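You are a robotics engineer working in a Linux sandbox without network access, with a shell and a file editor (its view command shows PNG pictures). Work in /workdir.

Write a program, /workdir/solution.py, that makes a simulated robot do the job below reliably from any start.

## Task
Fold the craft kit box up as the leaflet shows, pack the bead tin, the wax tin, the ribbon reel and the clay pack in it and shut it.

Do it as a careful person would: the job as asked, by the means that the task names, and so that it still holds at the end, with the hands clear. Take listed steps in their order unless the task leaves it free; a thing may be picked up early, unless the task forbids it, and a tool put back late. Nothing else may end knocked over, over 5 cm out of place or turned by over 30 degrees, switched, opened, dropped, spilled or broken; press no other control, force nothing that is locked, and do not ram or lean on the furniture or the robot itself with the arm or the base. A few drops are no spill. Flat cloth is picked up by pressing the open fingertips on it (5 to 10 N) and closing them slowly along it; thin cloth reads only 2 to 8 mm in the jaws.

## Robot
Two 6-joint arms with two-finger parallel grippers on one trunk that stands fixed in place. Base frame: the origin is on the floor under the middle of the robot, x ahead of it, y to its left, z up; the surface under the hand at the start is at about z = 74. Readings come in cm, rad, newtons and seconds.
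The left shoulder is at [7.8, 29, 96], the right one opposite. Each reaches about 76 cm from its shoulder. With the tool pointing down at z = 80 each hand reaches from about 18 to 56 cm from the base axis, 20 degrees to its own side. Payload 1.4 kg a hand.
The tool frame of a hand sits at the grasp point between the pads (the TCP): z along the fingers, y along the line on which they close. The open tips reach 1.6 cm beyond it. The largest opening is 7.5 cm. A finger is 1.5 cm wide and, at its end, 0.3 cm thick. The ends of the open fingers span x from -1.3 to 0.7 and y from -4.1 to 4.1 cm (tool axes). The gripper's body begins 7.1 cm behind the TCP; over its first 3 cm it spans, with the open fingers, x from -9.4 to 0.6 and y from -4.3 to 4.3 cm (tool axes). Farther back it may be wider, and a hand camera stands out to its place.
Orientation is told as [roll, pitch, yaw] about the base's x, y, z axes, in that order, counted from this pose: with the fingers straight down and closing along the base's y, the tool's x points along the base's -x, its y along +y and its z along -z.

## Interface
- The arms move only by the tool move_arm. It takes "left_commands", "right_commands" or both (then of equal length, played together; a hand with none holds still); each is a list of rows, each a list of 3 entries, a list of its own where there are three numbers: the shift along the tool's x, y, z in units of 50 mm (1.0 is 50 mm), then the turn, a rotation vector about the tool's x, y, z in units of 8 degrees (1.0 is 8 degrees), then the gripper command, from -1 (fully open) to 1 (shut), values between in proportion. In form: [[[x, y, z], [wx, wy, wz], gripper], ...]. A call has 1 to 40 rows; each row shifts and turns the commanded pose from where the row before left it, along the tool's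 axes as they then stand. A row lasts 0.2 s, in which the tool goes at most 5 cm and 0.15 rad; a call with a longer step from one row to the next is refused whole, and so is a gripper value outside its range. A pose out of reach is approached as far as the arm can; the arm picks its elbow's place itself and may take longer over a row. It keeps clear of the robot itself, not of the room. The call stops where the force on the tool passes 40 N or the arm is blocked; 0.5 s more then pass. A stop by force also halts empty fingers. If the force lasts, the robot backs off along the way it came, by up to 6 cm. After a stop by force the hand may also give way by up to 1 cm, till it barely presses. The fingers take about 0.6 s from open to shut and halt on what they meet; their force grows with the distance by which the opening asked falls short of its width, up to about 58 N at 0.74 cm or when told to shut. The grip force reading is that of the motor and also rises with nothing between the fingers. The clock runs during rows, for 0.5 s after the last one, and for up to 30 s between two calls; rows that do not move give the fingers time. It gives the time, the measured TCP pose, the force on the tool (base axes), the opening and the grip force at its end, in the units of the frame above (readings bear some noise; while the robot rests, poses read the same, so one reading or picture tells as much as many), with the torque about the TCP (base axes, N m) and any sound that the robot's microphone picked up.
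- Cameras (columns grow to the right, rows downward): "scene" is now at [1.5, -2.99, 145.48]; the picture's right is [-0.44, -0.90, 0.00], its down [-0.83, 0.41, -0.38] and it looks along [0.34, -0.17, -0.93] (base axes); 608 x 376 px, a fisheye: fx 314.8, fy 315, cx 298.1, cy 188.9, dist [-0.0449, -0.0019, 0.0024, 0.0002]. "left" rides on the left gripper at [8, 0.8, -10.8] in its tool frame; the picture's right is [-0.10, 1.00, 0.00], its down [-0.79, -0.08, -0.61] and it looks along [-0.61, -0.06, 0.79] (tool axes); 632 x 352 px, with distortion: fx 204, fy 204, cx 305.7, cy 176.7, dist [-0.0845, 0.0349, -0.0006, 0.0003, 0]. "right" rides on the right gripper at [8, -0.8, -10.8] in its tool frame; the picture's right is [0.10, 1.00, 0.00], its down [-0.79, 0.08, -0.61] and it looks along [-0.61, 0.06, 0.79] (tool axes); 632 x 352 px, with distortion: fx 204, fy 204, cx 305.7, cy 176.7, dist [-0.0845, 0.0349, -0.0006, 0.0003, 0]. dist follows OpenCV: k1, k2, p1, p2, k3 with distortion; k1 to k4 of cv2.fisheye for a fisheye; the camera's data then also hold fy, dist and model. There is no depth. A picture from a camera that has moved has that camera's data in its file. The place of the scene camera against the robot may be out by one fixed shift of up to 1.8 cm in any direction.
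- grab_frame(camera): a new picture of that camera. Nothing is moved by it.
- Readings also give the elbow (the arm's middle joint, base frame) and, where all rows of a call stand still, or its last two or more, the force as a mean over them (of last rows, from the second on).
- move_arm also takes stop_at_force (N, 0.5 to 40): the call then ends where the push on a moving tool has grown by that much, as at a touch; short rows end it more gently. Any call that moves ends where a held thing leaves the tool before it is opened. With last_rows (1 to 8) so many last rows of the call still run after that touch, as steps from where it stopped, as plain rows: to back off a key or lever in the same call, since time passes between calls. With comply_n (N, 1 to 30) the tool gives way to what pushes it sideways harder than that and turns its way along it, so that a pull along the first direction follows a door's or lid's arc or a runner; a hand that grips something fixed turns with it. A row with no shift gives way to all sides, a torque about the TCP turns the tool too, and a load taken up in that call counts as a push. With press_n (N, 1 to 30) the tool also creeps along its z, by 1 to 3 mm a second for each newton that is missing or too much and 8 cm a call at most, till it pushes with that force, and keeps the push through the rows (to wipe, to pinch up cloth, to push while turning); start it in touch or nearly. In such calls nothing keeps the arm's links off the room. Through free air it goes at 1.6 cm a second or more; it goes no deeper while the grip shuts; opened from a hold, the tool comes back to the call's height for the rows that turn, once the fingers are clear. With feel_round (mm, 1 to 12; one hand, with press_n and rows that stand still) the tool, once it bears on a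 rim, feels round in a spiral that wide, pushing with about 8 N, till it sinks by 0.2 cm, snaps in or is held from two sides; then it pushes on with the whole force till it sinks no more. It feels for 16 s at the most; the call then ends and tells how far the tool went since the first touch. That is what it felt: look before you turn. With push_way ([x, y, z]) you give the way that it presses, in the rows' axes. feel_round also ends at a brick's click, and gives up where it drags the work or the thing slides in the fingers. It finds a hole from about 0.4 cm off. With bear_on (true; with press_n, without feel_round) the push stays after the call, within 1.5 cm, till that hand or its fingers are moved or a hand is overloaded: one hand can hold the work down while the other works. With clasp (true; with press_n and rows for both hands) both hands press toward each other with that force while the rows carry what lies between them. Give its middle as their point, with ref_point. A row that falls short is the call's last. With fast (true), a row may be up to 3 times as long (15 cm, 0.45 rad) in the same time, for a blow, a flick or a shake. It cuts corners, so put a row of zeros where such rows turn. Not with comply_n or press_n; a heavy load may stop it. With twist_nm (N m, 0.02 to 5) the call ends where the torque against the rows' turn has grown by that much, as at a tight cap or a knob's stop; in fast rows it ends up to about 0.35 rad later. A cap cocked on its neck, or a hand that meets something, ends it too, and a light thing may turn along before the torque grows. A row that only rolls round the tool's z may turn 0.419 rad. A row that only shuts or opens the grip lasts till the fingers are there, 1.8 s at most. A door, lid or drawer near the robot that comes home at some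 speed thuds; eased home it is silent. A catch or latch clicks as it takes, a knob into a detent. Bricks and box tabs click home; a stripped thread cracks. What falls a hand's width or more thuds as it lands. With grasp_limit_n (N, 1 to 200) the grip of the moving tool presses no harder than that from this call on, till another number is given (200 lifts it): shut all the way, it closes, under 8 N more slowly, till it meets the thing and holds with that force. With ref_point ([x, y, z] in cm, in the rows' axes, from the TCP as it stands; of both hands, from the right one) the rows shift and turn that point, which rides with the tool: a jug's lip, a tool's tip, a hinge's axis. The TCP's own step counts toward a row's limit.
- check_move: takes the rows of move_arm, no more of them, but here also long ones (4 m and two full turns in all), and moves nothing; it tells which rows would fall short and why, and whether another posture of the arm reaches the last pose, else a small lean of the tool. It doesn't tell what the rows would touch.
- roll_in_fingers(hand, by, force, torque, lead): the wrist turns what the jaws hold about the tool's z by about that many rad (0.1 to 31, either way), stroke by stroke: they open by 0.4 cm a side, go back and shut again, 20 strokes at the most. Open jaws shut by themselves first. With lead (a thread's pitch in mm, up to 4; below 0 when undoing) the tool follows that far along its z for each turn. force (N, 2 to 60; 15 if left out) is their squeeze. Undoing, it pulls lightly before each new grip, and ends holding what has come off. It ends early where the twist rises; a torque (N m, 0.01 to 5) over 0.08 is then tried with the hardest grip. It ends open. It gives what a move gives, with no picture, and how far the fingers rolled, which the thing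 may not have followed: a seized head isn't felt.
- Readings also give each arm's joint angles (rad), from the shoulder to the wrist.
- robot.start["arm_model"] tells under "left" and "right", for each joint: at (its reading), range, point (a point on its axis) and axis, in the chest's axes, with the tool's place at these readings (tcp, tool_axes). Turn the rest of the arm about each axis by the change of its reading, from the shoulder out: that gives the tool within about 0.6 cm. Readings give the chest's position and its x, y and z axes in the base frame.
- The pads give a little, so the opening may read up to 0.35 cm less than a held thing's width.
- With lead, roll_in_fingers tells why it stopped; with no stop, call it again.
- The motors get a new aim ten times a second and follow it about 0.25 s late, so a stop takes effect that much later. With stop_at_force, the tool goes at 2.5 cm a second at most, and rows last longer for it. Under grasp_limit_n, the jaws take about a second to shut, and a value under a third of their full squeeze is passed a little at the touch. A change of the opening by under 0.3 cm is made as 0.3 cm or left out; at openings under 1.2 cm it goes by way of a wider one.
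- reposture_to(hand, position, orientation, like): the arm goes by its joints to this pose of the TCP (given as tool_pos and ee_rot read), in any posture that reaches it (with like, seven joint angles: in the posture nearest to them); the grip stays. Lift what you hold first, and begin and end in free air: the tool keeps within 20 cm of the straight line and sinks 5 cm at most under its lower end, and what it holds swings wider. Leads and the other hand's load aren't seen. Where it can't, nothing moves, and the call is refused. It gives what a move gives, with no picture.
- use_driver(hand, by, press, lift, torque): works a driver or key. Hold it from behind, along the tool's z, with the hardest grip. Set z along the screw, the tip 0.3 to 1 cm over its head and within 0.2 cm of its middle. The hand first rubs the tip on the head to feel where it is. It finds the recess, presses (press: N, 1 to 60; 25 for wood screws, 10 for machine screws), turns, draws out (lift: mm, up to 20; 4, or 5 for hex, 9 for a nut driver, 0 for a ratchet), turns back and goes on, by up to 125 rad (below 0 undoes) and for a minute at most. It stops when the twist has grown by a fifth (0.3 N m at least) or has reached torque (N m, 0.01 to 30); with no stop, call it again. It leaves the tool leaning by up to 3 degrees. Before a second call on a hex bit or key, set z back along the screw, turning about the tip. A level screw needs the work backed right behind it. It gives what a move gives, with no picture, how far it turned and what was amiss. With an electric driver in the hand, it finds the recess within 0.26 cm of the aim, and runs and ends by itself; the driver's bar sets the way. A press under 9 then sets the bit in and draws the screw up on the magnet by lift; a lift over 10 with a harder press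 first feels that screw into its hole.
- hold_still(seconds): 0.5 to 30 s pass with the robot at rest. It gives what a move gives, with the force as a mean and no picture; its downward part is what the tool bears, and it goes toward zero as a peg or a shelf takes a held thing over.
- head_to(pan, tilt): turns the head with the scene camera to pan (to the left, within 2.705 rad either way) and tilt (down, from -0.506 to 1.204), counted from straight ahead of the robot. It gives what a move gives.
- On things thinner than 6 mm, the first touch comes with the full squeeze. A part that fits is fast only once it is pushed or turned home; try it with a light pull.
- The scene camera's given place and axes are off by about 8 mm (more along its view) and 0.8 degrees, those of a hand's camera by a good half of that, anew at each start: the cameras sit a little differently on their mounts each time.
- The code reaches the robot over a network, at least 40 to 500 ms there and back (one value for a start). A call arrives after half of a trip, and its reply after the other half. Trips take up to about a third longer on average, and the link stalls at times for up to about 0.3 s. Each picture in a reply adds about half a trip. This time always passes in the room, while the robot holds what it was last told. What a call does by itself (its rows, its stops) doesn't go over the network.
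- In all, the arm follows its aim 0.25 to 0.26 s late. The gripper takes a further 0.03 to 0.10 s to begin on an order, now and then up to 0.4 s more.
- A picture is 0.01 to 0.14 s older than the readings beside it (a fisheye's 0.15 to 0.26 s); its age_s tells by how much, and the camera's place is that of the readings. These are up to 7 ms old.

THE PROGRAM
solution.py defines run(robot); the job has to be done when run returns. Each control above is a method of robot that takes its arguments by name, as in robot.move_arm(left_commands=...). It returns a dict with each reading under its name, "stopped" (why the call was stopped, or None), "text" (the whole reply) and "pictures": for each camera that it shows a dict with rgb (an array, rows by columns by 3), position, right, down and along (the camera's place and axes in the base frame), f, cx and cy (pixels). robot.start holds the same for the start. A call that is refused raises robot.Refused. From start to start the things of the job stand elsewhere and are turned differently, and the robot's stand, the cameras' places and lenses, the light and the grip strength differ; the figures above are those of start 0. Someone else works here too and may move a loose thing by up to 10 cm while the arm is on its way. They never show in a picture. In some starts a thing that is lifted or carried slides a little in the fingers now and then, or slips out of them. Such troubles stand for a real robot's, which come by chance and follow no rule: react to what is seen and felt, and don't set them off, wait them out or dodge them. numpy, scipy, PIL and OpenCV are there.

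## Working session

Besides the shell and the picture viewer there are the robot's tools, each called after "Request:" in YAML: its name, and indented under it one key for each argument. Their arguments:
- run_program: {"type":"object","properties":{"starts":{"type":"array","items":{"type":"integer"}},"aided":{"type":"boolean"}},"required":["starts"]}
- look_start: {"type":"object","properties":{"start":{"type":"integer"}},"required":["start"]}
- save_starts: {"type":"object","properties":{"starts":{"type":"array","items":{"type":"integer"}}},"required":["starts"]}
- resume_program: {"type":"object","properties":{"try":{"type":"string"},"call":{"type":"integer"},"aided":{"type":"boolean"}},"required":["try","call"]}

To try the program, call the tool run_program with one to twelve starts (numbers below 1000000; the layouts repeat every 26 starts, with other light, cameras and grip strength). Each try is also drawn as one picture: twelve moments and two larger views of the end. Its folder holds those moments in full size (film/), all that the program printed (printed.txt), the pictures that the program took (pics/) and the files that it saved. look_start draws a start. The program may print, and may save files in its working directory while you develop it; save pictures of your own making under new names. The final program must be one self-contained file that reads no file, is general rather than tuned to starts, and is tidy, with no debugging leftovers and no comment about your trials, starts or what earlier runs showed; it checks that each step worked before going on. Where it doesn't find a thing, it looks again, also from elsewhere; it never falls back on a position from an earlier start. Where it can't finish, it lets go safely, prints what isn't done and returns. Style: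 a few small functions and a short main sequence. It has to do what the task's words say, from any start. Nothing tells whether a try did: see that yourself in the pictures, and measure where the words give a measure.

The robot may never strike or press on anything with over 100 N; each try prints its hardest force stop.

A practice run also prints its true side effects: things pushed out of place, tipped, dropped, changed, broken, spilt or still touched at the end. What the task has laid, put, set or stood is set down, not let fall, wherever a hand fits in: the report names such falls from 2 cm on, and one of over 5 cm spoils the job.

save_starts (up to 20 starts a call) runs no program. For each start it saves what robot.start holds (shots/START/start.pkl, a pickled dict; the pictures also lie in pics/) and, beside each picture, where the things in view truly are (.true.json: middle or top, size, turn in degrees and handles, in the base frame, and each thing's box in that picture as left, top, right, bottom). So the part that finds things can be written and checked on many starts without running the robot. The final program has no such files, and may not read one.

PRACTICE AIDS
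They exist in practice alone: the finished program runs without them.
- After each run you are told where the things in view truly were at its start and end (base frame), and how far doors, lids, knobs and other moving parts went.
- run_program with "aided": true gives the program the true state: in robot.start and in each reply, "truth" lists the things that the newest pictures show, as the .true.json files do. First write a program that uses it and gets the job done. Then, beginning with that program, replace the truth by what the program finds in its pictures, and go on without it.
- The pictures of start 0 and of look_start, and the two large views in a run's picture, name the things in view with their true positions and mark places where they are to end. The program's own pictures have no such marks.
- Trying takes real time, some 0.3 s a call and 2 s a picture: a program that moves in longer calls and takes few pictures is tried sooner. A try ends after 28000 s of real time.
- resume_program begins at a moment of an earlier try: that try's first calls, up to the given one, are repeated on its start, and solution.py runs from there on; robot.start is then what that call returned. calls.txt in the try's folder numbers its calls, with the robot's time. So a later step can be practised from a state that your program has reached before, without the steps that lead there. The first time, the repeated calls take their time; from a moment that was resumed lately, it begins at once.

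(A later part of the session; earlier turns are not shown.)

```bash
cd /workdir && mv dev/bak067 dev/bak069 && grep -vE "^   (close|lies|seen|items)| pick | lay " runs/069_start5024/log.txt | cut -c1-170 | sed -n '/== ears/,$p'; head -1 runs/069_start5024/log.txt
```

```text
== ears c240 t529 real 735
   plans l8:(-1,87,[18]) r2:(-1,0,-20,30)
   look 57 r True -0.6,-0.4,-0.6,0.0 {'lfe': '82/76'}
   look 58 l True -0.9,-0.7,-0.9,0.0 {'lfe': '82/76'}
   look 59 r True -1.0,-0.6,-1.1,0.0 {'lfe': '82/76'}
 raised c259 #60 33.8,9.4,110.6 66,6,3 [34.6 9.6 y112] F71 T7 I6 B3 LS76 lfe84 RS89 rfe88
   look 61 lrs True -0.3,-0.2,-1.3,0.0 {'lfe': '82/89'}
 lock c283 t604 #61 [34.7 9.4 y113] F90 T76 I103 LS88 lfe90 rfe90
   TEXT 287 heard: click, click
   look 63 rs True -0.1,-0.3,-1.0,0.0 {'F': '99/89'}
 seat_tabs c290 t620 #63 [34.7 9.4 y113] T81 I98
== front c290 t620 real 864
   plans l16:(-1,87,(10,20,30,45,60,80,88,60,40
   look 64 l True -0.1,-0.6,-1.2,0.0 {'F': '98/89', 'T': '72/80'}
   look 65 ls True 0.0,-0.6,0.6,-7.0 {'F': '97/89', 'T': '71/80'}
 tip c298 t646 #65 [33.1 11.7 y113 t7] B14 L-2
== back c298 t646 real 897
   look 66 l True -0.0,-0.8,-0.3,-7.0 {'F': '97/89', 'T': '70/80'}
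   look 67 ls True -0.1,-0.7,-0.5,0.0 {'F': '96/89', 'T': '70/80'}
   slide l0 33,11,114 37,6,104 37,6,104
   look 68 l True -0.1,-0.4,-0.3,0.0 {'T': '70/80'}
   look 69 ls True -0.1,-0.5,0.5,0.0 {'T': '70/80'}
 catch c316 t686 #69 [36.6 6.7 y102] B21 rw25
   look 70 l True -0.2,-0.4,0.7,0.0 {'T': '70/80'}
   look 71 ls True -0.2,-0.7,0.0,0.0 {'T': '71/80'}
 catch c327 t715 #71 [36.7 6.6 y103] rw72
   look 72 l True -0.3,-0.6,0.4,0.0 {'T': '71/80'}
   look 73 ls True -0.2,-0.6,-0.2,0.0 {'T': '71/80'}
 overfold c336 t739 #73 [34.9 4.4 y106] rw58
   look 74 l True -0.4,-0.7,0.1,0.0 {'F': '96/89', 'T': '71/80', 'lfe': '82/89'}
   look 75 ls True -0.3,-0.2,2.1,-4.0 {'F': '96/89', 'T': '70/80', 'lfe': '82/89'}
   slide l0 35,4,106 43,12,116 43,12,117
   look 76 l True -0.5,-0.1,1.1,-4.0 {'T': '69/80'}
   look 77 ls True -0.0,-0.5,1.3,0.0 {'T': '70/80'}
 overfold c352 t778 #77 [42.0 13.2 y106] LS90 rw55
   look 78 l True -0.3,-0.9,0.6,0.0 {'F': '95/89', 'T': '70/80'}
   look 79 ls True 0.3,-0.3,0.5,-3.0 {'F': '95/89', 'T': '70/80'}
   slide l2 42,13,107 52,21,167 51,21,166
   look 80 l True -0.0,-0.1,-0.6,-3.0 {'T': '70/80'}
   look 81 ls True -0.3,-0.4,0.2,0.0 {'T': '70/80'}
 overfold c368 t816 #81 [50.5 20.9 y161] 
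   blame l -0.1,0.7,2.0,0.7,1.6,-0.4
   look 82 l True -0.4,-0.5,0.1,0.0 {'F': '95/89', 'T': '70/80'}
   look 83 ls True -0.4,-0.5,-0.1,0.0 {'F': '95/89', 'T': '70/80', 'lfe': '82/89'}
   slide l0 50,21,161 49,18,141 49,18,142
   look 84 l True -0.4,-0.4,-0.6,0.0 {'T': '70/80'}
   look 85 ls True -0.1,-0.6,0.1,0.0 {'T': '70/80'}
 overfold c384 t853 #85 [48.6 18.1 y135] 
   blame l -0.1,0.7,1.8,0.8,1.7,-0.8
   look 86 l True -0.2,-0.5,-0.0,0.0 {'T': '70/80'}
   look 87 ls True -0.0,-0.6,0.3,0.0 {'T': '70/80'}
 overfold c393 t877 #87 [47.6 18.3 y127] 
   blame l -0.1,0.8,1.7,0.8,1.7,-1.0
   look 88 l True -0.1,-0.9,-0.3,0.0 {'F': '95/89', 'T': '70/80'}
   look 89 ls True -0.2,-0.4,-0.7,0.0 {'F': '95/89', 'T': '70/80'}
   slide l2 48,18,127 55,27,187 55,27,187
   look 90 l True -0.4,-0.5,-0.9,0.0 {'T': '70/80'}
   look 91 ls True -0.3,-0.3,-0.1,0.0 {'T': '70/80'}
 overfold c409 t916 #91 [55.1 26.9 y-170] rw72
   look 92 l True -0.4,-0.5,0.1,0.0 {'T': '70/80'}
   look 93 ls True -0.2,-0.5,-0.0,0.0 {'T': '70/80'}
 catch c420 t946 #93 [55.5 27.1 y-172] lw25
   look 94 l True -0.3,-0.5,-0.1,0.0 {'T': '70/80'}
   look 95 ls True -0.3,-0.4,-0.2,0.0 {'T': '70/80'}
 catch c431 t975 #95 [55.6 26.6 y-172] lw81
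   look 96 l True -0.4,-0.5,-0.1,0.0 {'T': '70/80'}
   look 97 ls True -0.5,-0.5,-0.2,0.0 {'T': '70/80'}
 overfold c440 t998 #97 [55.7 26.6 y-172] lw96
   look 98 l True -0.3,-0.5,-0.4,0.0 {'T': '70/80'}
   look 99 ls True -0.4,-0.4,-0.1,0.0 {'T': '70/80'}
   slide l2 55,26,188 58,33,208 59,33,209
   look 100 l True -0.6,-0.5,-0.9,0.0 {'T': '70/80'}
   STOP 454 stopped in row 2 (left hand): the held thing left the tool; the commanded pose is now the measured one
   blame l 0.4,0.5,2.3,0.3,1.5,-0.8
   HALTED c454 stopped in row 2 (le
   look 101 s True -0.4,-0.4,0.3,0.0 {'T': '70/80', 'tk': '45/24'}
   look 102 s True -0.4,-0.4,0.3,0.0 {'T': '69/80', 'tk': '42/24'}
   look 103 s True -0.4,-0.4,0.3,0.0 {'T': '69/80', 'tk': '42/24'}
== tuck c461 t1047 real 1376
== down c461 t1047 real 1376
   look 104 s True -0.4,-0.4,0.4,0.0 {'T': '69/80', 'tk': '42/24'}
   sighted 462 scene ribbon reel 12 False 61.9,-0.8,27.6 true 72.1,8.9,75.3 y90
   look 107 l True -0.3,-0.4,-0.3,0.0 {'T': '69/80'}
   look 109 s True -0.4,-0.4,0.1,0.0 {'T': '69/80', 'tk': '42/24'}
   sighted 479 scene ribbon reel 12 False 61.9,-0.8,27.6 true 72.1,8.9,75.3 y90
   sighted 481 left ribbon reel 11 True 68.9,7.6,0.0 true 72.1,8.9,75.3 y90
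FAILED the ribbon reel is out of reach
last [59.2 33.6 y-151] tk24
end real 1414
room [61.9 -0.8 27.6] [14.4 63.9 44.4] [33.9 18.7 y53] 
```

View /workdir/runs/069_start5024/film.png

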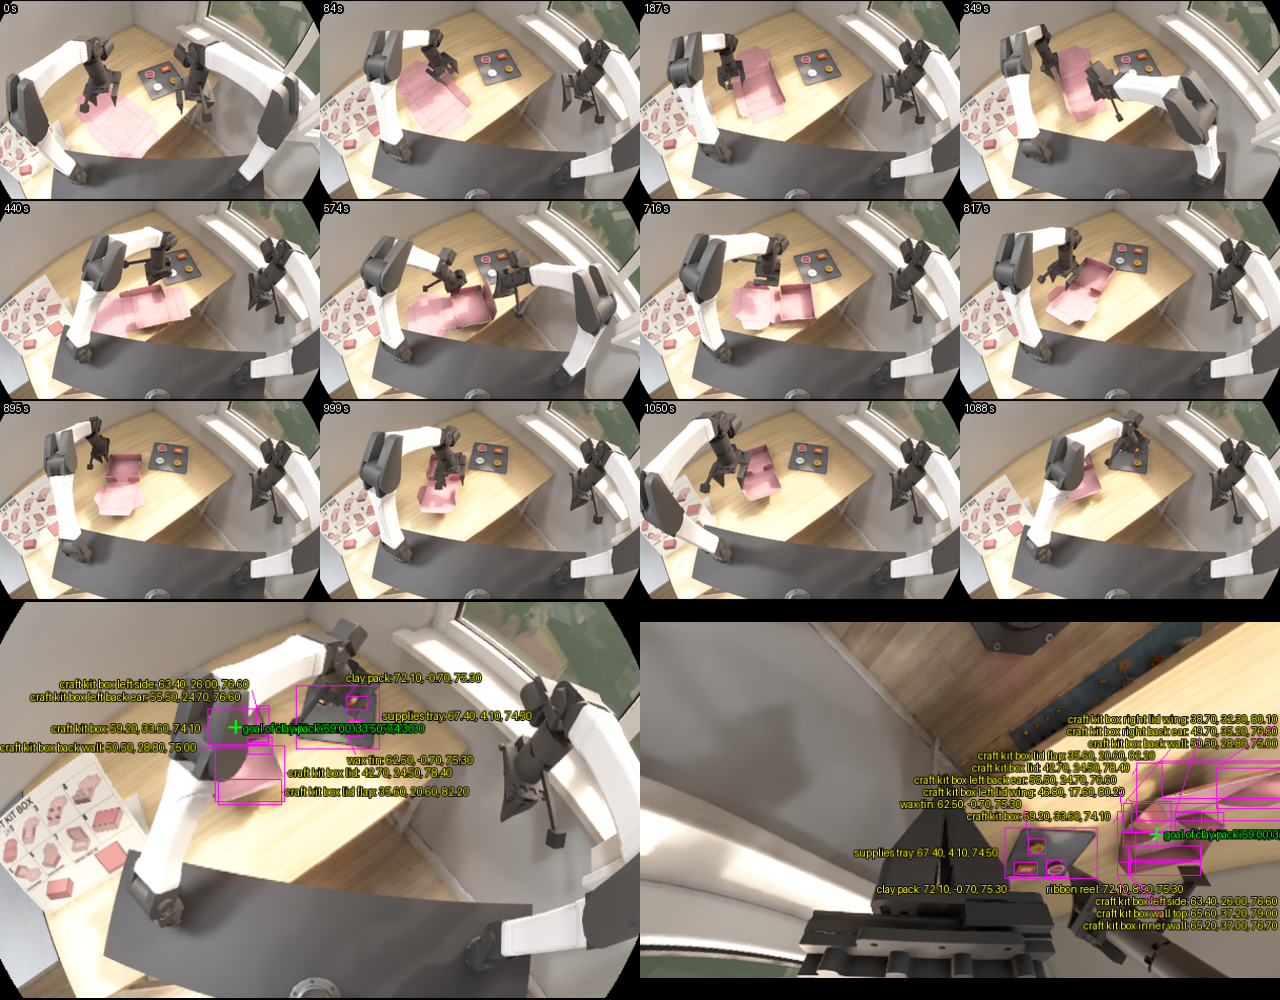

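```bash
cd /workdir && ls && wc -l dev/p[1-6]_*.py && ls runs | tail -15
```

```text
__pycache__
dev
pics
runs
shots
solution.py
start0
tmp
   276 dev/p1_motion.py
   155 dev/p2_model.py
   280 dev/p3_vision.py
   424 dev/p4_planning.py
   120 dev/p5_1flaps.py
    82 dev/p5_2ears.py
   172 dev/p5_3front.py
    24 dev/p5_4back.py
   302 dev/p5_5pack.py
   130 dev/p5_6shut.py
    18 dev/p6_main.py
  1983 total
066_start49
066_start50
066_start51
069_start47
069_start5000
069_start5006
069_start5012
069_start5015
069_start5018
069_start5019
069_start5024
069_start5026
069_start5027
069_start5030
069_start5039
```

```bash
cd /workdir && cat dev/p1_motion.py dev/p2_model.py
```

```text
"""Folds the craft kit box as its leaflet shows, packs the four supplies in it and shuts it."""
from collections import Counter, namedtuple
from contextlib import contextmanager, suppress
from functools import lru_cache
from itertools import permutations, product

import cv2
import numpy as np
from scipy.optimize import least_squares
from scipy.spatial import ConvexHull
from scipy.spatial.transform import Rotation

TABLE = 74.0
DOWN = np.diag([-1.0, 1.0, -1.0])
TIP = np.array([-0.3, 0.0, 1.6])
WRIST = np.array([-4.4, 0.0, -16.63])
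UPPER, FORE, LINK, BEND = 26.4, 25.225, 7.4, 0.2402
LOW = np.array([-2.5, -1.5, 0.45, -1.53, 0.05, -2.05])
HIGH = np.array([2.5, 2.03, 3.0, 1.53, 3.09, 2.05])
STIFFNESS = np.array([80.0, 80, 80, 10, 10, 10])
PLAY = np.radians([0.25, 1.15, 0.95, 0.9, 0.6, 0.9])
LEAD = 11.5
MOUNT = 17.5, 88.0
OPEN = 7.5
Z = np.array([0.0, 0.0, 1.0])

# A point of the tool (off) is to be at a place (at), turned as R, with this opening, pushing with this force.
Way = namedtuple('Way', 'at R off width force')


class Failed(Exception):
    """A step could not be done."""


class Halted(Exception):
    """A move was stopped, or a hand did not get to where it should."""


class Slipped(Halted):
    """A move was stopped because the jaws lost what they bore on."""


# ---------------------------------------------------------------- the arms

def vec(*a):
    return np.array(a, float)


def unit(v):
    return v / (np.linalg.norm(v, axis=-1, keepdims=True) + 1e-9)


def turn(axis, degrees):
    """Rotation matrices about x (0), y (1) or z (2)."""
    a = np.radians(degrees)
    i, j = (axis + 1) % 3, (axis + 2) % 3
    R = np.zeros(np.shape(a) + (3, 3))
    R[..., axis, axis] = 1
    R[..., i, i] = R[..., j, j] = np.cos(a)
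    R[..., j, i], R[..., i, j] = np.sin(a), -np.sin(a)
    return R


def apply(R, v):
    return np.einsum('...ij,...j->...i', R, v)


def inverse(side, p, R):
    """Joint angles for TCP poses; side is 1 for the left arm and -1 for the right one."""
    w = p + apply(R, WRIST) - vec(6, 30 * side, 96)
    heading = np.arctan2(w[..., 1], w[..., 0])
    M = turn(2, -np.degrees(heading)) @ R @ DOWN
    pitch = np.arctan2(M[..., 0, 2], M[..., 2, 2])
    r = np.hypot(w[..., 0], w[..., 1]) - 2 + LINK * np.sin(pitch)
    z = w[..., 2] + LINK * np.cos(pitch)
    c = (r * r + z * z - UPPER ** 2 - FORE ** 2) / (2 * UPPER * FORE)
    elbow = np.arccos(np.clip(c, -1, 1))
    q2 = np.arctan2(r, z) - np.arctan2(FORE * np.sin(elbow), UPPER + FORE * np.cos(elbow))
    q3 = elbow + BEND - np.maximum(c - 1, 0)
    return np.stack([-side * heading, q2, q3, np.pi + pitch - q2 - q3,
                     np.pi / 2 - side * np.arcsin(np.clip(M[..., 1, 2], -1, 1)),
                     side * np.arctan2(M[..., 1, 0], M[..., 1, 1])], -1)


def forward(side, q):
    """TCP place and axes, and a point and the axis of each joint."""
    d = np.degrees(q)
    H = turn(2, -side * d[..., 0])
    A = H @ turn(1, d[..., 1])
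    B = A @ turn(1, d[..., 2] - np.degrees(BEND))
    C = H @ turn(1, d[..., 1:4].sum(-1) - 180)
    R = C @ turn(0, side * (d[..., 4] - 90)) @ turn(2, side * d[..., 5]) @ DOWN
    shoulder = vec(6, 30 * side, 96) + 2 * H[..., 0]
    elbow = shoulder + UPPER * A[..., 2]
    knuckle = elbow + FORE * B[..., 2]
    wrist = knuckle - LINK * C[..., 2]
    points = np.stack([shoulder - 2 * H[..., 0], shoulder, elbow, knuckle, wrist, wrist], -2)
    axes = np.stack([-side * H[..., 2], H[..., 1], H[..., 1], H[..., 1], side * C[..., 0], -side * R[..., 2]], -2)
    return wrist - apply(R, WRIST), R, points, axes


def loaded(side, at, R, off, force):
    """Joint angles of a pose, and the angles to aim at so that the soft arm pushes with a force there."""
    q = inverse(side, at - apply(R, off), R)
    _, _, points, axes = forward(side, q)
    torque = np.einsum('...ij,...j->...i', np.cross(axes, (at[..., None, :] - points) / 100), force)
    return q, q + torque / STIFFNESS


def slack(q):
    """How far the joints are from their ends, in rad."""
    return np.minimum(q - LOW, HIGH - q).min(-1)


def between(a, b, step, n=1):
    """Ways from a to b, a row apart."""
    spin = Rotation.from_matrix(a.R.T @ b.R).as_rotvec()
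    span = max(np.linalg.norm(b.at - a.at), np.linalg.norm(spin) * 14, np.linalg.norm(b.force - a.force) / 4)
    n = max(n, int(np.ceil(span / step)))
    mix = lambda x, y, t: x + (y - x) * t
    return [Way(mix(a.at, b.at, t), a.R @ Rotation.from_rotvec(spin * t).as_matrix(), mix(a.off, b.off, t),
                a.width if b.width is None else mix(a.width, b.width, t), mix(a.force, b.force, t)) for t in np.arange(1, n + 1) / n]


class Arm:
    """Turns wanted poses into rows, making up for the softness, the friction and the errors of the joints."""

    def __init__(self, rig, name):
        self.rig, self.name, self.side = rig, name, 1 if name == 'left' else -1
        self.offsets, self.shift, self.failures = np.zeros(6), np.zeros(3), []
        self.home = Way(vec(29, 28 * self.side, TABLE + 24), DOWN, TIP, OPEN, np.zeros(3))
        self.adopt(self.width())

    def read(self, what):
        return np.array(self.rig.reply[f'{self.name}_{what}'], float)

    def width(self):
        return float(self.read('gripper_width'))

    def reading(self):
        return self.read('tool_pos'), Rotation.from_euler('xyz', self.read('ee_rot')).as_matrix() @ DOWN

    def joints(self):
        return inverse(self.side, *self.reading()) + self.offsets

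    def pose(self):
        p, R = forward(self.side, self.joints())[:2]
        return p + self.shift, R

    def point(self, off=TIP):
        p, R = self.pose()
        return p + R @ off

    def miss(self):
        return self.way.at - self.point(self.way.off)

    def balls(self):
        """The arm's balls where it is and where it is aimed."""
        return arm_balls(self.side, np.array([self.joints(), inverse(self.side, *self.aim) + self.offsets]), self.width()) + self.shift

    def solve(self, way):
        return inverse(self.side, way.at - self.shift - way.R @ way.off, way.R)

    def path(self, ways, step=0.1):
        """Joint angles that lead from the first of these ways through the others."""
        q = np.clip([self.solve(way) for way in ways], LOW + 0.02, HIGH - 0.02)
        return np.vstack([np.linspace(a, b, int(np.abs(b - a).max() / step) + 2)[1:] for a, b in zip(q, q[1:])])

    def ways(self, q, like):
        return [like._replace(at=p + self.shift + R @ like.off, R=R) for p, R in zip(*forward(self.side, q)[:2])]

    def distrust(self, q):
        """The cost of runs of joint angles that come near to postures in which work has failed."""
        return sum(10 * np.exp(-np.sum((q - failure)[..., 1:] ** 2, -1) / 0.06).max(-1) for failure in self.failures)

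    def adopt(self, width):
        """Takes the pose that the arm has for the one that is wanted."""
        self.aim, self.q, self.play = self.reading(), self.joints(), np.zeros(6)
        self.way = Way(self.point(), self.pose()[1], TIP, width, np.zeros(3))

    def anchor(self):
        """Makes the commanded pose a known one again."""
        before = self.aim, self.q, self.play, self.way
        self.adopt(self.way.width)
        try:
            self.rig.call('reposture_to', hand=self.name, position=self.read('tool_pos').tolist(), orientation=self.read('ee_rot').tolist())
        except self.rig.robot.Refused:
            self.aim, self.q, self.play, self.way = before

    def here(self, goal):
        """The present way, told for the same point of the tool as the goal."""
        return self.way._replace(at=self.way.at + self.way.R @ (goal.off - self.way.off), off=goal.off)

    def rows(self, goal, step, n=1):
        rows = []
        for way in between(self.here(goal), goal, step, n):
            q, aim = loaded(self.side, way.at - self.shift, way.R, way.off, way.force)
            aim = q + (aim - q) * LEAD / max(LEAD, np.linalg.norm(np.diff(forward(self.side, np.array([q, aim]))[0], axis=0)))
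            self.play = np.clip(self.play + (q - self.q) / 0.008, -1, 1)
            self.q, self.way = q, way
            rows += self.reach(*forward(self.side, np.clip(aim + PLAY * self.play - self.offsets, LOW, HIGH))[:2], way.width)
        return rows

    def reach(self, p, R, width):
        p0, R0 = self.aim
        spin = Rotation.from_matrix(R0.T @ R).as_rotvec()
        n = int(max(np.linalg.norm(p - p0) / 4.9, np.linalg.norm(spin) / 0.147)) + 1
        self.aim = p, R
        return [[((R0 @ Rotation.from_rotvec(spin * i / n).as_matrix()).T @ (p - p0) / n / 5).tolist(),
                 (spin / n / np.radians(8)).tolist(), float(np.clip(1 - 2 * width / OPEN, -1, 1))] for i in range(n)]

    def go(self, *ways, **options):
        self.rig.play({self: ways}, **options)

    def insist(self, most=12):
        """Pushes harder till the tool is at its place."""
        _, _, points, axes = forward(self.side, self.q)
        J = np.cross(axes, (self.way.at - points) / 100)
        for _ in range(3):
            if np.linalg.norm(self.miss()) > 0.5:
                force = self.way.force + np.linalg.solve(100 * J.T @ (J / STIFFNESS[:, None]) + 0.1 * np.eye(3), self.miss())
                self.go(self.way._replace(force=force * min(1, most / np.linalg.norm(force))))

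    def descend(self, goal):
        """Goes down to a way, making up for what the hand is off a little above it; tells how far over the way it has stopped."""
        slope = self.here(goal).at - goal.at
        above = lambda height, miss: goal._replace(at=goal.at + slope * height / slope[2] + miss, force=np.zeros(3))
        self.go(above(2.6, 0), step=1.3)
        miss = self.miss()
        self.go(above(1.9, miss), above(1, miss), goal._replace(at=goal.at + miss), step=0.6)
        return (self.point(goal.off) - goal.at)[2]

    def grip(self, width, limit=200, still=1):
        self.go(self.way._replace(width=width), step=9, still=still, grasp_limit_n=limit)


class Rig:
    def __init__(self, robot):
        self.robot, self.reply, self.clicks = robot, robot.start, 0
        self.arms = self.left, self.right = Arm(self, 'left'), Arm(self, 'right')

    def call(self, control, **arguments):
        """A stop takes the aims of both arms back to where they are."""
        self.reply = getattr(self.robot, control)(**arguments)
        for arm in self.arms * bool(self.reply['stopped']):
            arm.aim = arm.reading()
        self.clicks += self.reply['text'].lower().count('click')
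        return self.reply

    def other(self, arm):
        return self.right if arm is self.left else self.left

    def play(self, moves, step=1.0, still=0, **options):
        """Plays the arms' lists of ways side by side, way for way."""
        rows = {arm: [] for arm in moves}
        rest = lambda part, n: [[[0, 0, 0], [0, 0, 0], part[-1][2]]] * n
        for ways in zip(*moves.values()):
            n = max(len(between(arm.here(way), way, step)) for arm, way in zip(moves, ways))
            for arm, way in zip(moves, ways):
                rows[arm] += arm.rows(way, step, n)
            length = max(map(len, rows.values()))
            for part in rows.values():
                part += rest(part, length - len(part))
        for i in range(0, length + still, 40):
            commands = {arm.name + '_commands': (part + rest(part, still))[i:i + 40] for arm, part in rows.items()}
            reply = self.call('move_arm', **commands, **options)
            if reply['stopped'] or 'out of reach' in reply['text']:
                for arm in moves:
                    arm.adopt(arm.way.width)
                why = reply['stopped'] or 'a pose is out of reach'
                raise Slipped(why) if 'left the tool' in why else Halted(why)
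        if any(np.linalg.norm(arm.miss()) > 4.2 for arm in moves):
            raise Halted('a hand has strayed')

    def picture(self, camera):
        return self.robot.grab_frame(camera=camera)['pictures'][camera]


# ---------------------------------------------------------------- the box

CARD = 0.3


def across(points):
    """A panel that is the same on both sides of the blank's middle line."""
    return points + [(u, -v) for u, v in reversed(points)]


# The flat blank: u runs from the front to the lid, v to the left. Each panel: parent, point and axis of its crease, outline.
PANELS = {
    'base': (None, None, None, across([(-7.65, 8.65), (7.65, 8.65)])),
    'front': ('base', (-7.65, 0), (0, 1), across([(-12.45, 8.75), (-7.65, 8.75)])),
    'top': ('front', (-12.45, 0), (0, 1), across([(-13.14, 8.4), (-12.45, 8.4)])),
    'inner': ('top', (-13.14, 0), (0, 1), across([(-17.7, 8.35), (-13.14, 8.35)])),
    'back': ('base', (7.65, 0), (0, -1), across([(7.65, 8.6), (12.45, 8.6)])),
    'lid': ('back', (12.45, 0), (0, -1), across([(12.45, 8.2), (26.75, 8.2)])),
    'tuck': ('lid', (26.75, 0), (0, -1), across([(26.75, 7.5), (30.8, 6.5)])),
}
for s, name in ((1, 'left'), (-1, 'right')):
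    for part, parent, point, axis, outline in (
            ('side', 'base', (0, 8.65), (s, 0), [(-7.32, 8.65), (7.32, 8.65), (7.32, 13.45), (-7.32, 13.45)]),
            ('front ear', name + ' side', (-7.32, 0), (0, 1), [(-7.32, 8.9), (-7.32, 13.35), (-12.2, 13.35), (-13.15, 12.4), (-13.15, 8.9)]),
            ('back ear', name + ' side', (7.32, 0), (0, -1), [(7.32, 8.9), (7.32, 13.35), (11.8, 13.35), (12.7, 12.4), (12.7, 8.9)]),
            ('wing', 'lid', (0, 8.2), (s, 0), [(12.8, 8.2), (14.5, 10.3), (16, 11.5), (17.8, 12.1), (25.1, 12.1), (26.2, 8.2)])):
        PANELS[f'{name} {part}'] = (parent, (point[0], s * point[1]), axis, [(u, s * v) for u, v in outline])


def edge_points():
    """Points along the edges of the flat panels, with the edge's direction and the panel's number."""
    rows = []
    for n, (_, _, _, outline) in enumerate(PANELS.values()):
        corners = np.pad(outline, ((0, 0), (0, 1)))
        for a, b in zip(corners, np.roll(corners, -1, 0)):
            count = max(int(np.linalg.norm(b - a) / 0.55), 1)
            rows += [(*(a + (b - a) * (i + 0.5) / count), *unit(b - a), n) for i in range(count)]
    rows = np.array(rows)
    return rows[:, :3], rows[:, 3:6], rows[:, 6].astype(int)


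def lineage(panel):
    return [panel] + lineage(PANELS[panel][0]) if panel else []


SIDES = {1: 'left side', -1: 'right side'}
WALLS = [panel for panel in PANELS if panel != 'base']
EDGES, SPARSE = edge_points(), 7
MIDDLES = np.array([[*np.mean(outline, 0), 0] for _, _, _, outline in PANELS.values()])
HINGES = np.array([[(*(point or (0, 0)), 0), (*(axis or (0, 0)), 0)] for _, point, axis, _ in PANELS.values()])
MOVED_BY = np.array([[hinge in lineage(panel) for hinge in PANELS] for panel in PANELS])


class Box:
    """Where the box is, how far each crease is folded, and how far its front is tipped up while the lid stays put; in degrees."""

    def __init__(self, x, y, yaw, angles=(), tilt=0.0):
        self.x, self.y, self.yaw, self.tilt = x, y, yaw, tilt
        self.R = turn(2, yaw) @ turn(1, tilt)
        self.origin = vec(x, y, TABLE) + (turn(2, yaw) - self.R) @ vec(7.65, 0, 0)
        self.angles = {**dict.fromkeys(PANELS, 0.0), **dict(angles)}

    def folded(self, tilt=None, **angles):
        return Box(self.x, self.y, self.yaw, {**self.angles, **angles}, self.tilt if tilt is None else tilt)

    def moved(self, x=0.0, y=0.0, yaw=0.0):
        return Box(x, y, yaw, self.angles, self.tilt)

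    def changed(self, by):
        return Box(*(getattr(self, k) + by.get(k, 0) for k in ('x', 'y', 'yaw')),
                   {k: a + by.get(k, 0) for k, a in self.angles.items()}, self.tilt + by.get('tilt', 0))

    def rests(self):
        """Once its back is creased, the box rests either on its base or on its lid."""
        slope = self.tilt + self.angles['back']
        return [dict(tilt=0, back=slope), dict(tilt=slope, back=0)] if 15 < slope < 45 else [{}]

    def frame(self, panel):
        """Turn and shift that take a panel from the flat blank to its place, in the box's axes."""
        parent, point, axis, _ = PANELS[panel]
        if parent is None:
            return np.eye(3), vec(0, 0, CARD / 2)
        R, t = self.frame(parent)
        fold, point = turn(int(axis[0] == 0), sum(axis) * (self.angles[panel] + self.tilt * (panel == 'back'))), vec(*point, 0)
        return R @ fold, t + R @ (point - fold @ point)

    def on(self, panel, u, v, w=0.0):
        R, t = self.frame(panel)
        return R @ vec(u, v, w) + t

    def world(self, p):
        return self.origin + np.asarray(p) @ self.R.T

    def local(self, p):
        return (p - self.origin) @ self.R

    def frames(self):
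        """The turns and shifts of all panels in the base frame."""
        R, t = zip(*map(self.frame, PANELS))
        return self.R @ np.array(R), self.world(t)

    def rim(self):
        """Points along the edges of all panels, in the base frame."""
        R, t = self.frames()
        points, _, panel = (part[::SPARSE] for part in EDGES)
        return apply(R[panel], points) + t[panel]

    def distance(self, points, panels=PANELS):
        """How far points are from the nearest of these panels."""
        points, least = self.local(points), np.inf
        for panel in panels:
            R, t = self.frame(panel)
            outline = np.pad(PANELS[panel][3], ((0, 0), (0, 1)))
            p = (points - t) @ R
            least = np.minimum(least, np.linalg.norm(p - np.clip(p, outline.min(0), outline.max(0)), axis=-1))
        return least - CARD / 2

    def way(self, at, R, width=None, force=(0, 0, 0), off=TIP):
        """A way given in the box's axes."""
        return Way(self.world(at), self.R @ R @ DOWN, off, width, self.R @ vec(*force))


def finger(width, side):
    """The end of one finger in the tool's frame."""
    return TIP + vec(0, side * width / 2, 0)


# Balls that fill the hand, in the tool's frame: x, y, z, radius, and the way that the ball goes as the jaws open.
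HAND = np.array([(x, y, -7, 1.9, 0) for x in (-7.5, -4.4, -1.3) for y in (-2.5, 0, 2.5)]
                + [(-4.4, 0, z, 3.2, 0) for z in (-11, -14, -17)] + [(x, 0, -12, r, 0) for x, r in ((1, 1.6), (4, 1.8), (8.7, 2.9))]
                + [(x, s * r, z, r, s) for s in (-1, 1) for x, z, r in (
                    (-0.2, 0.9, 0.4), (-0.2, -1, 0.55), (-1.9, -1, 0.55), (-0.5, -3.3, 1), (-3.4, -3.3, 1), (-1, -5, 1.4), (-5.5, -5, 1.4))])
FINGER_BALL = 15
RADII = np.concatenate([HAND[:, 3], (3.7, 4.5, 4.7, 3.7, 3.5, 3.3, 5, 6.3, 5.8, 4.5)])


def hand_balls(p, R, width):
    local = HAND[:, :3] + np.multiply.outer(width, HAND[:, 4:] * (0, 0.5, 0))
    return p[..., None, :] + local @ np.swapaxes(R, -1, -2)


def arm_balls(side, q, width):
    """The middles of the balls that fill the hand and the arm at these joint angles."""
    p, R, joints, axes = forward(side, q)
    shoulder, elbow, knuckle, wrist = (joints[..., i:i + 1, :] for i in (1, 2, 3, 4))
    return np.concatenate([hand_balls(p, R, width), wrist + 6.6 * side * axes[..., 4:5, :], (wrist + knuckle) / 2]
                          + [knuckle + (elbow - knuckle) * t for t in (0, 0.2, 0.4, 0.6, 0.8, 1)]
                          + [elbow + (shoulder - elbow) * t for t in (0.25, 0.5)], -2)


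def apart(a, b):
    """The least distance between the balls of two arms."""
    return (np.linalg.norm(a[..., :, None, :] - b[..., None, :, :], axis=-1) - RADII[:, None] - RADII).min()
```

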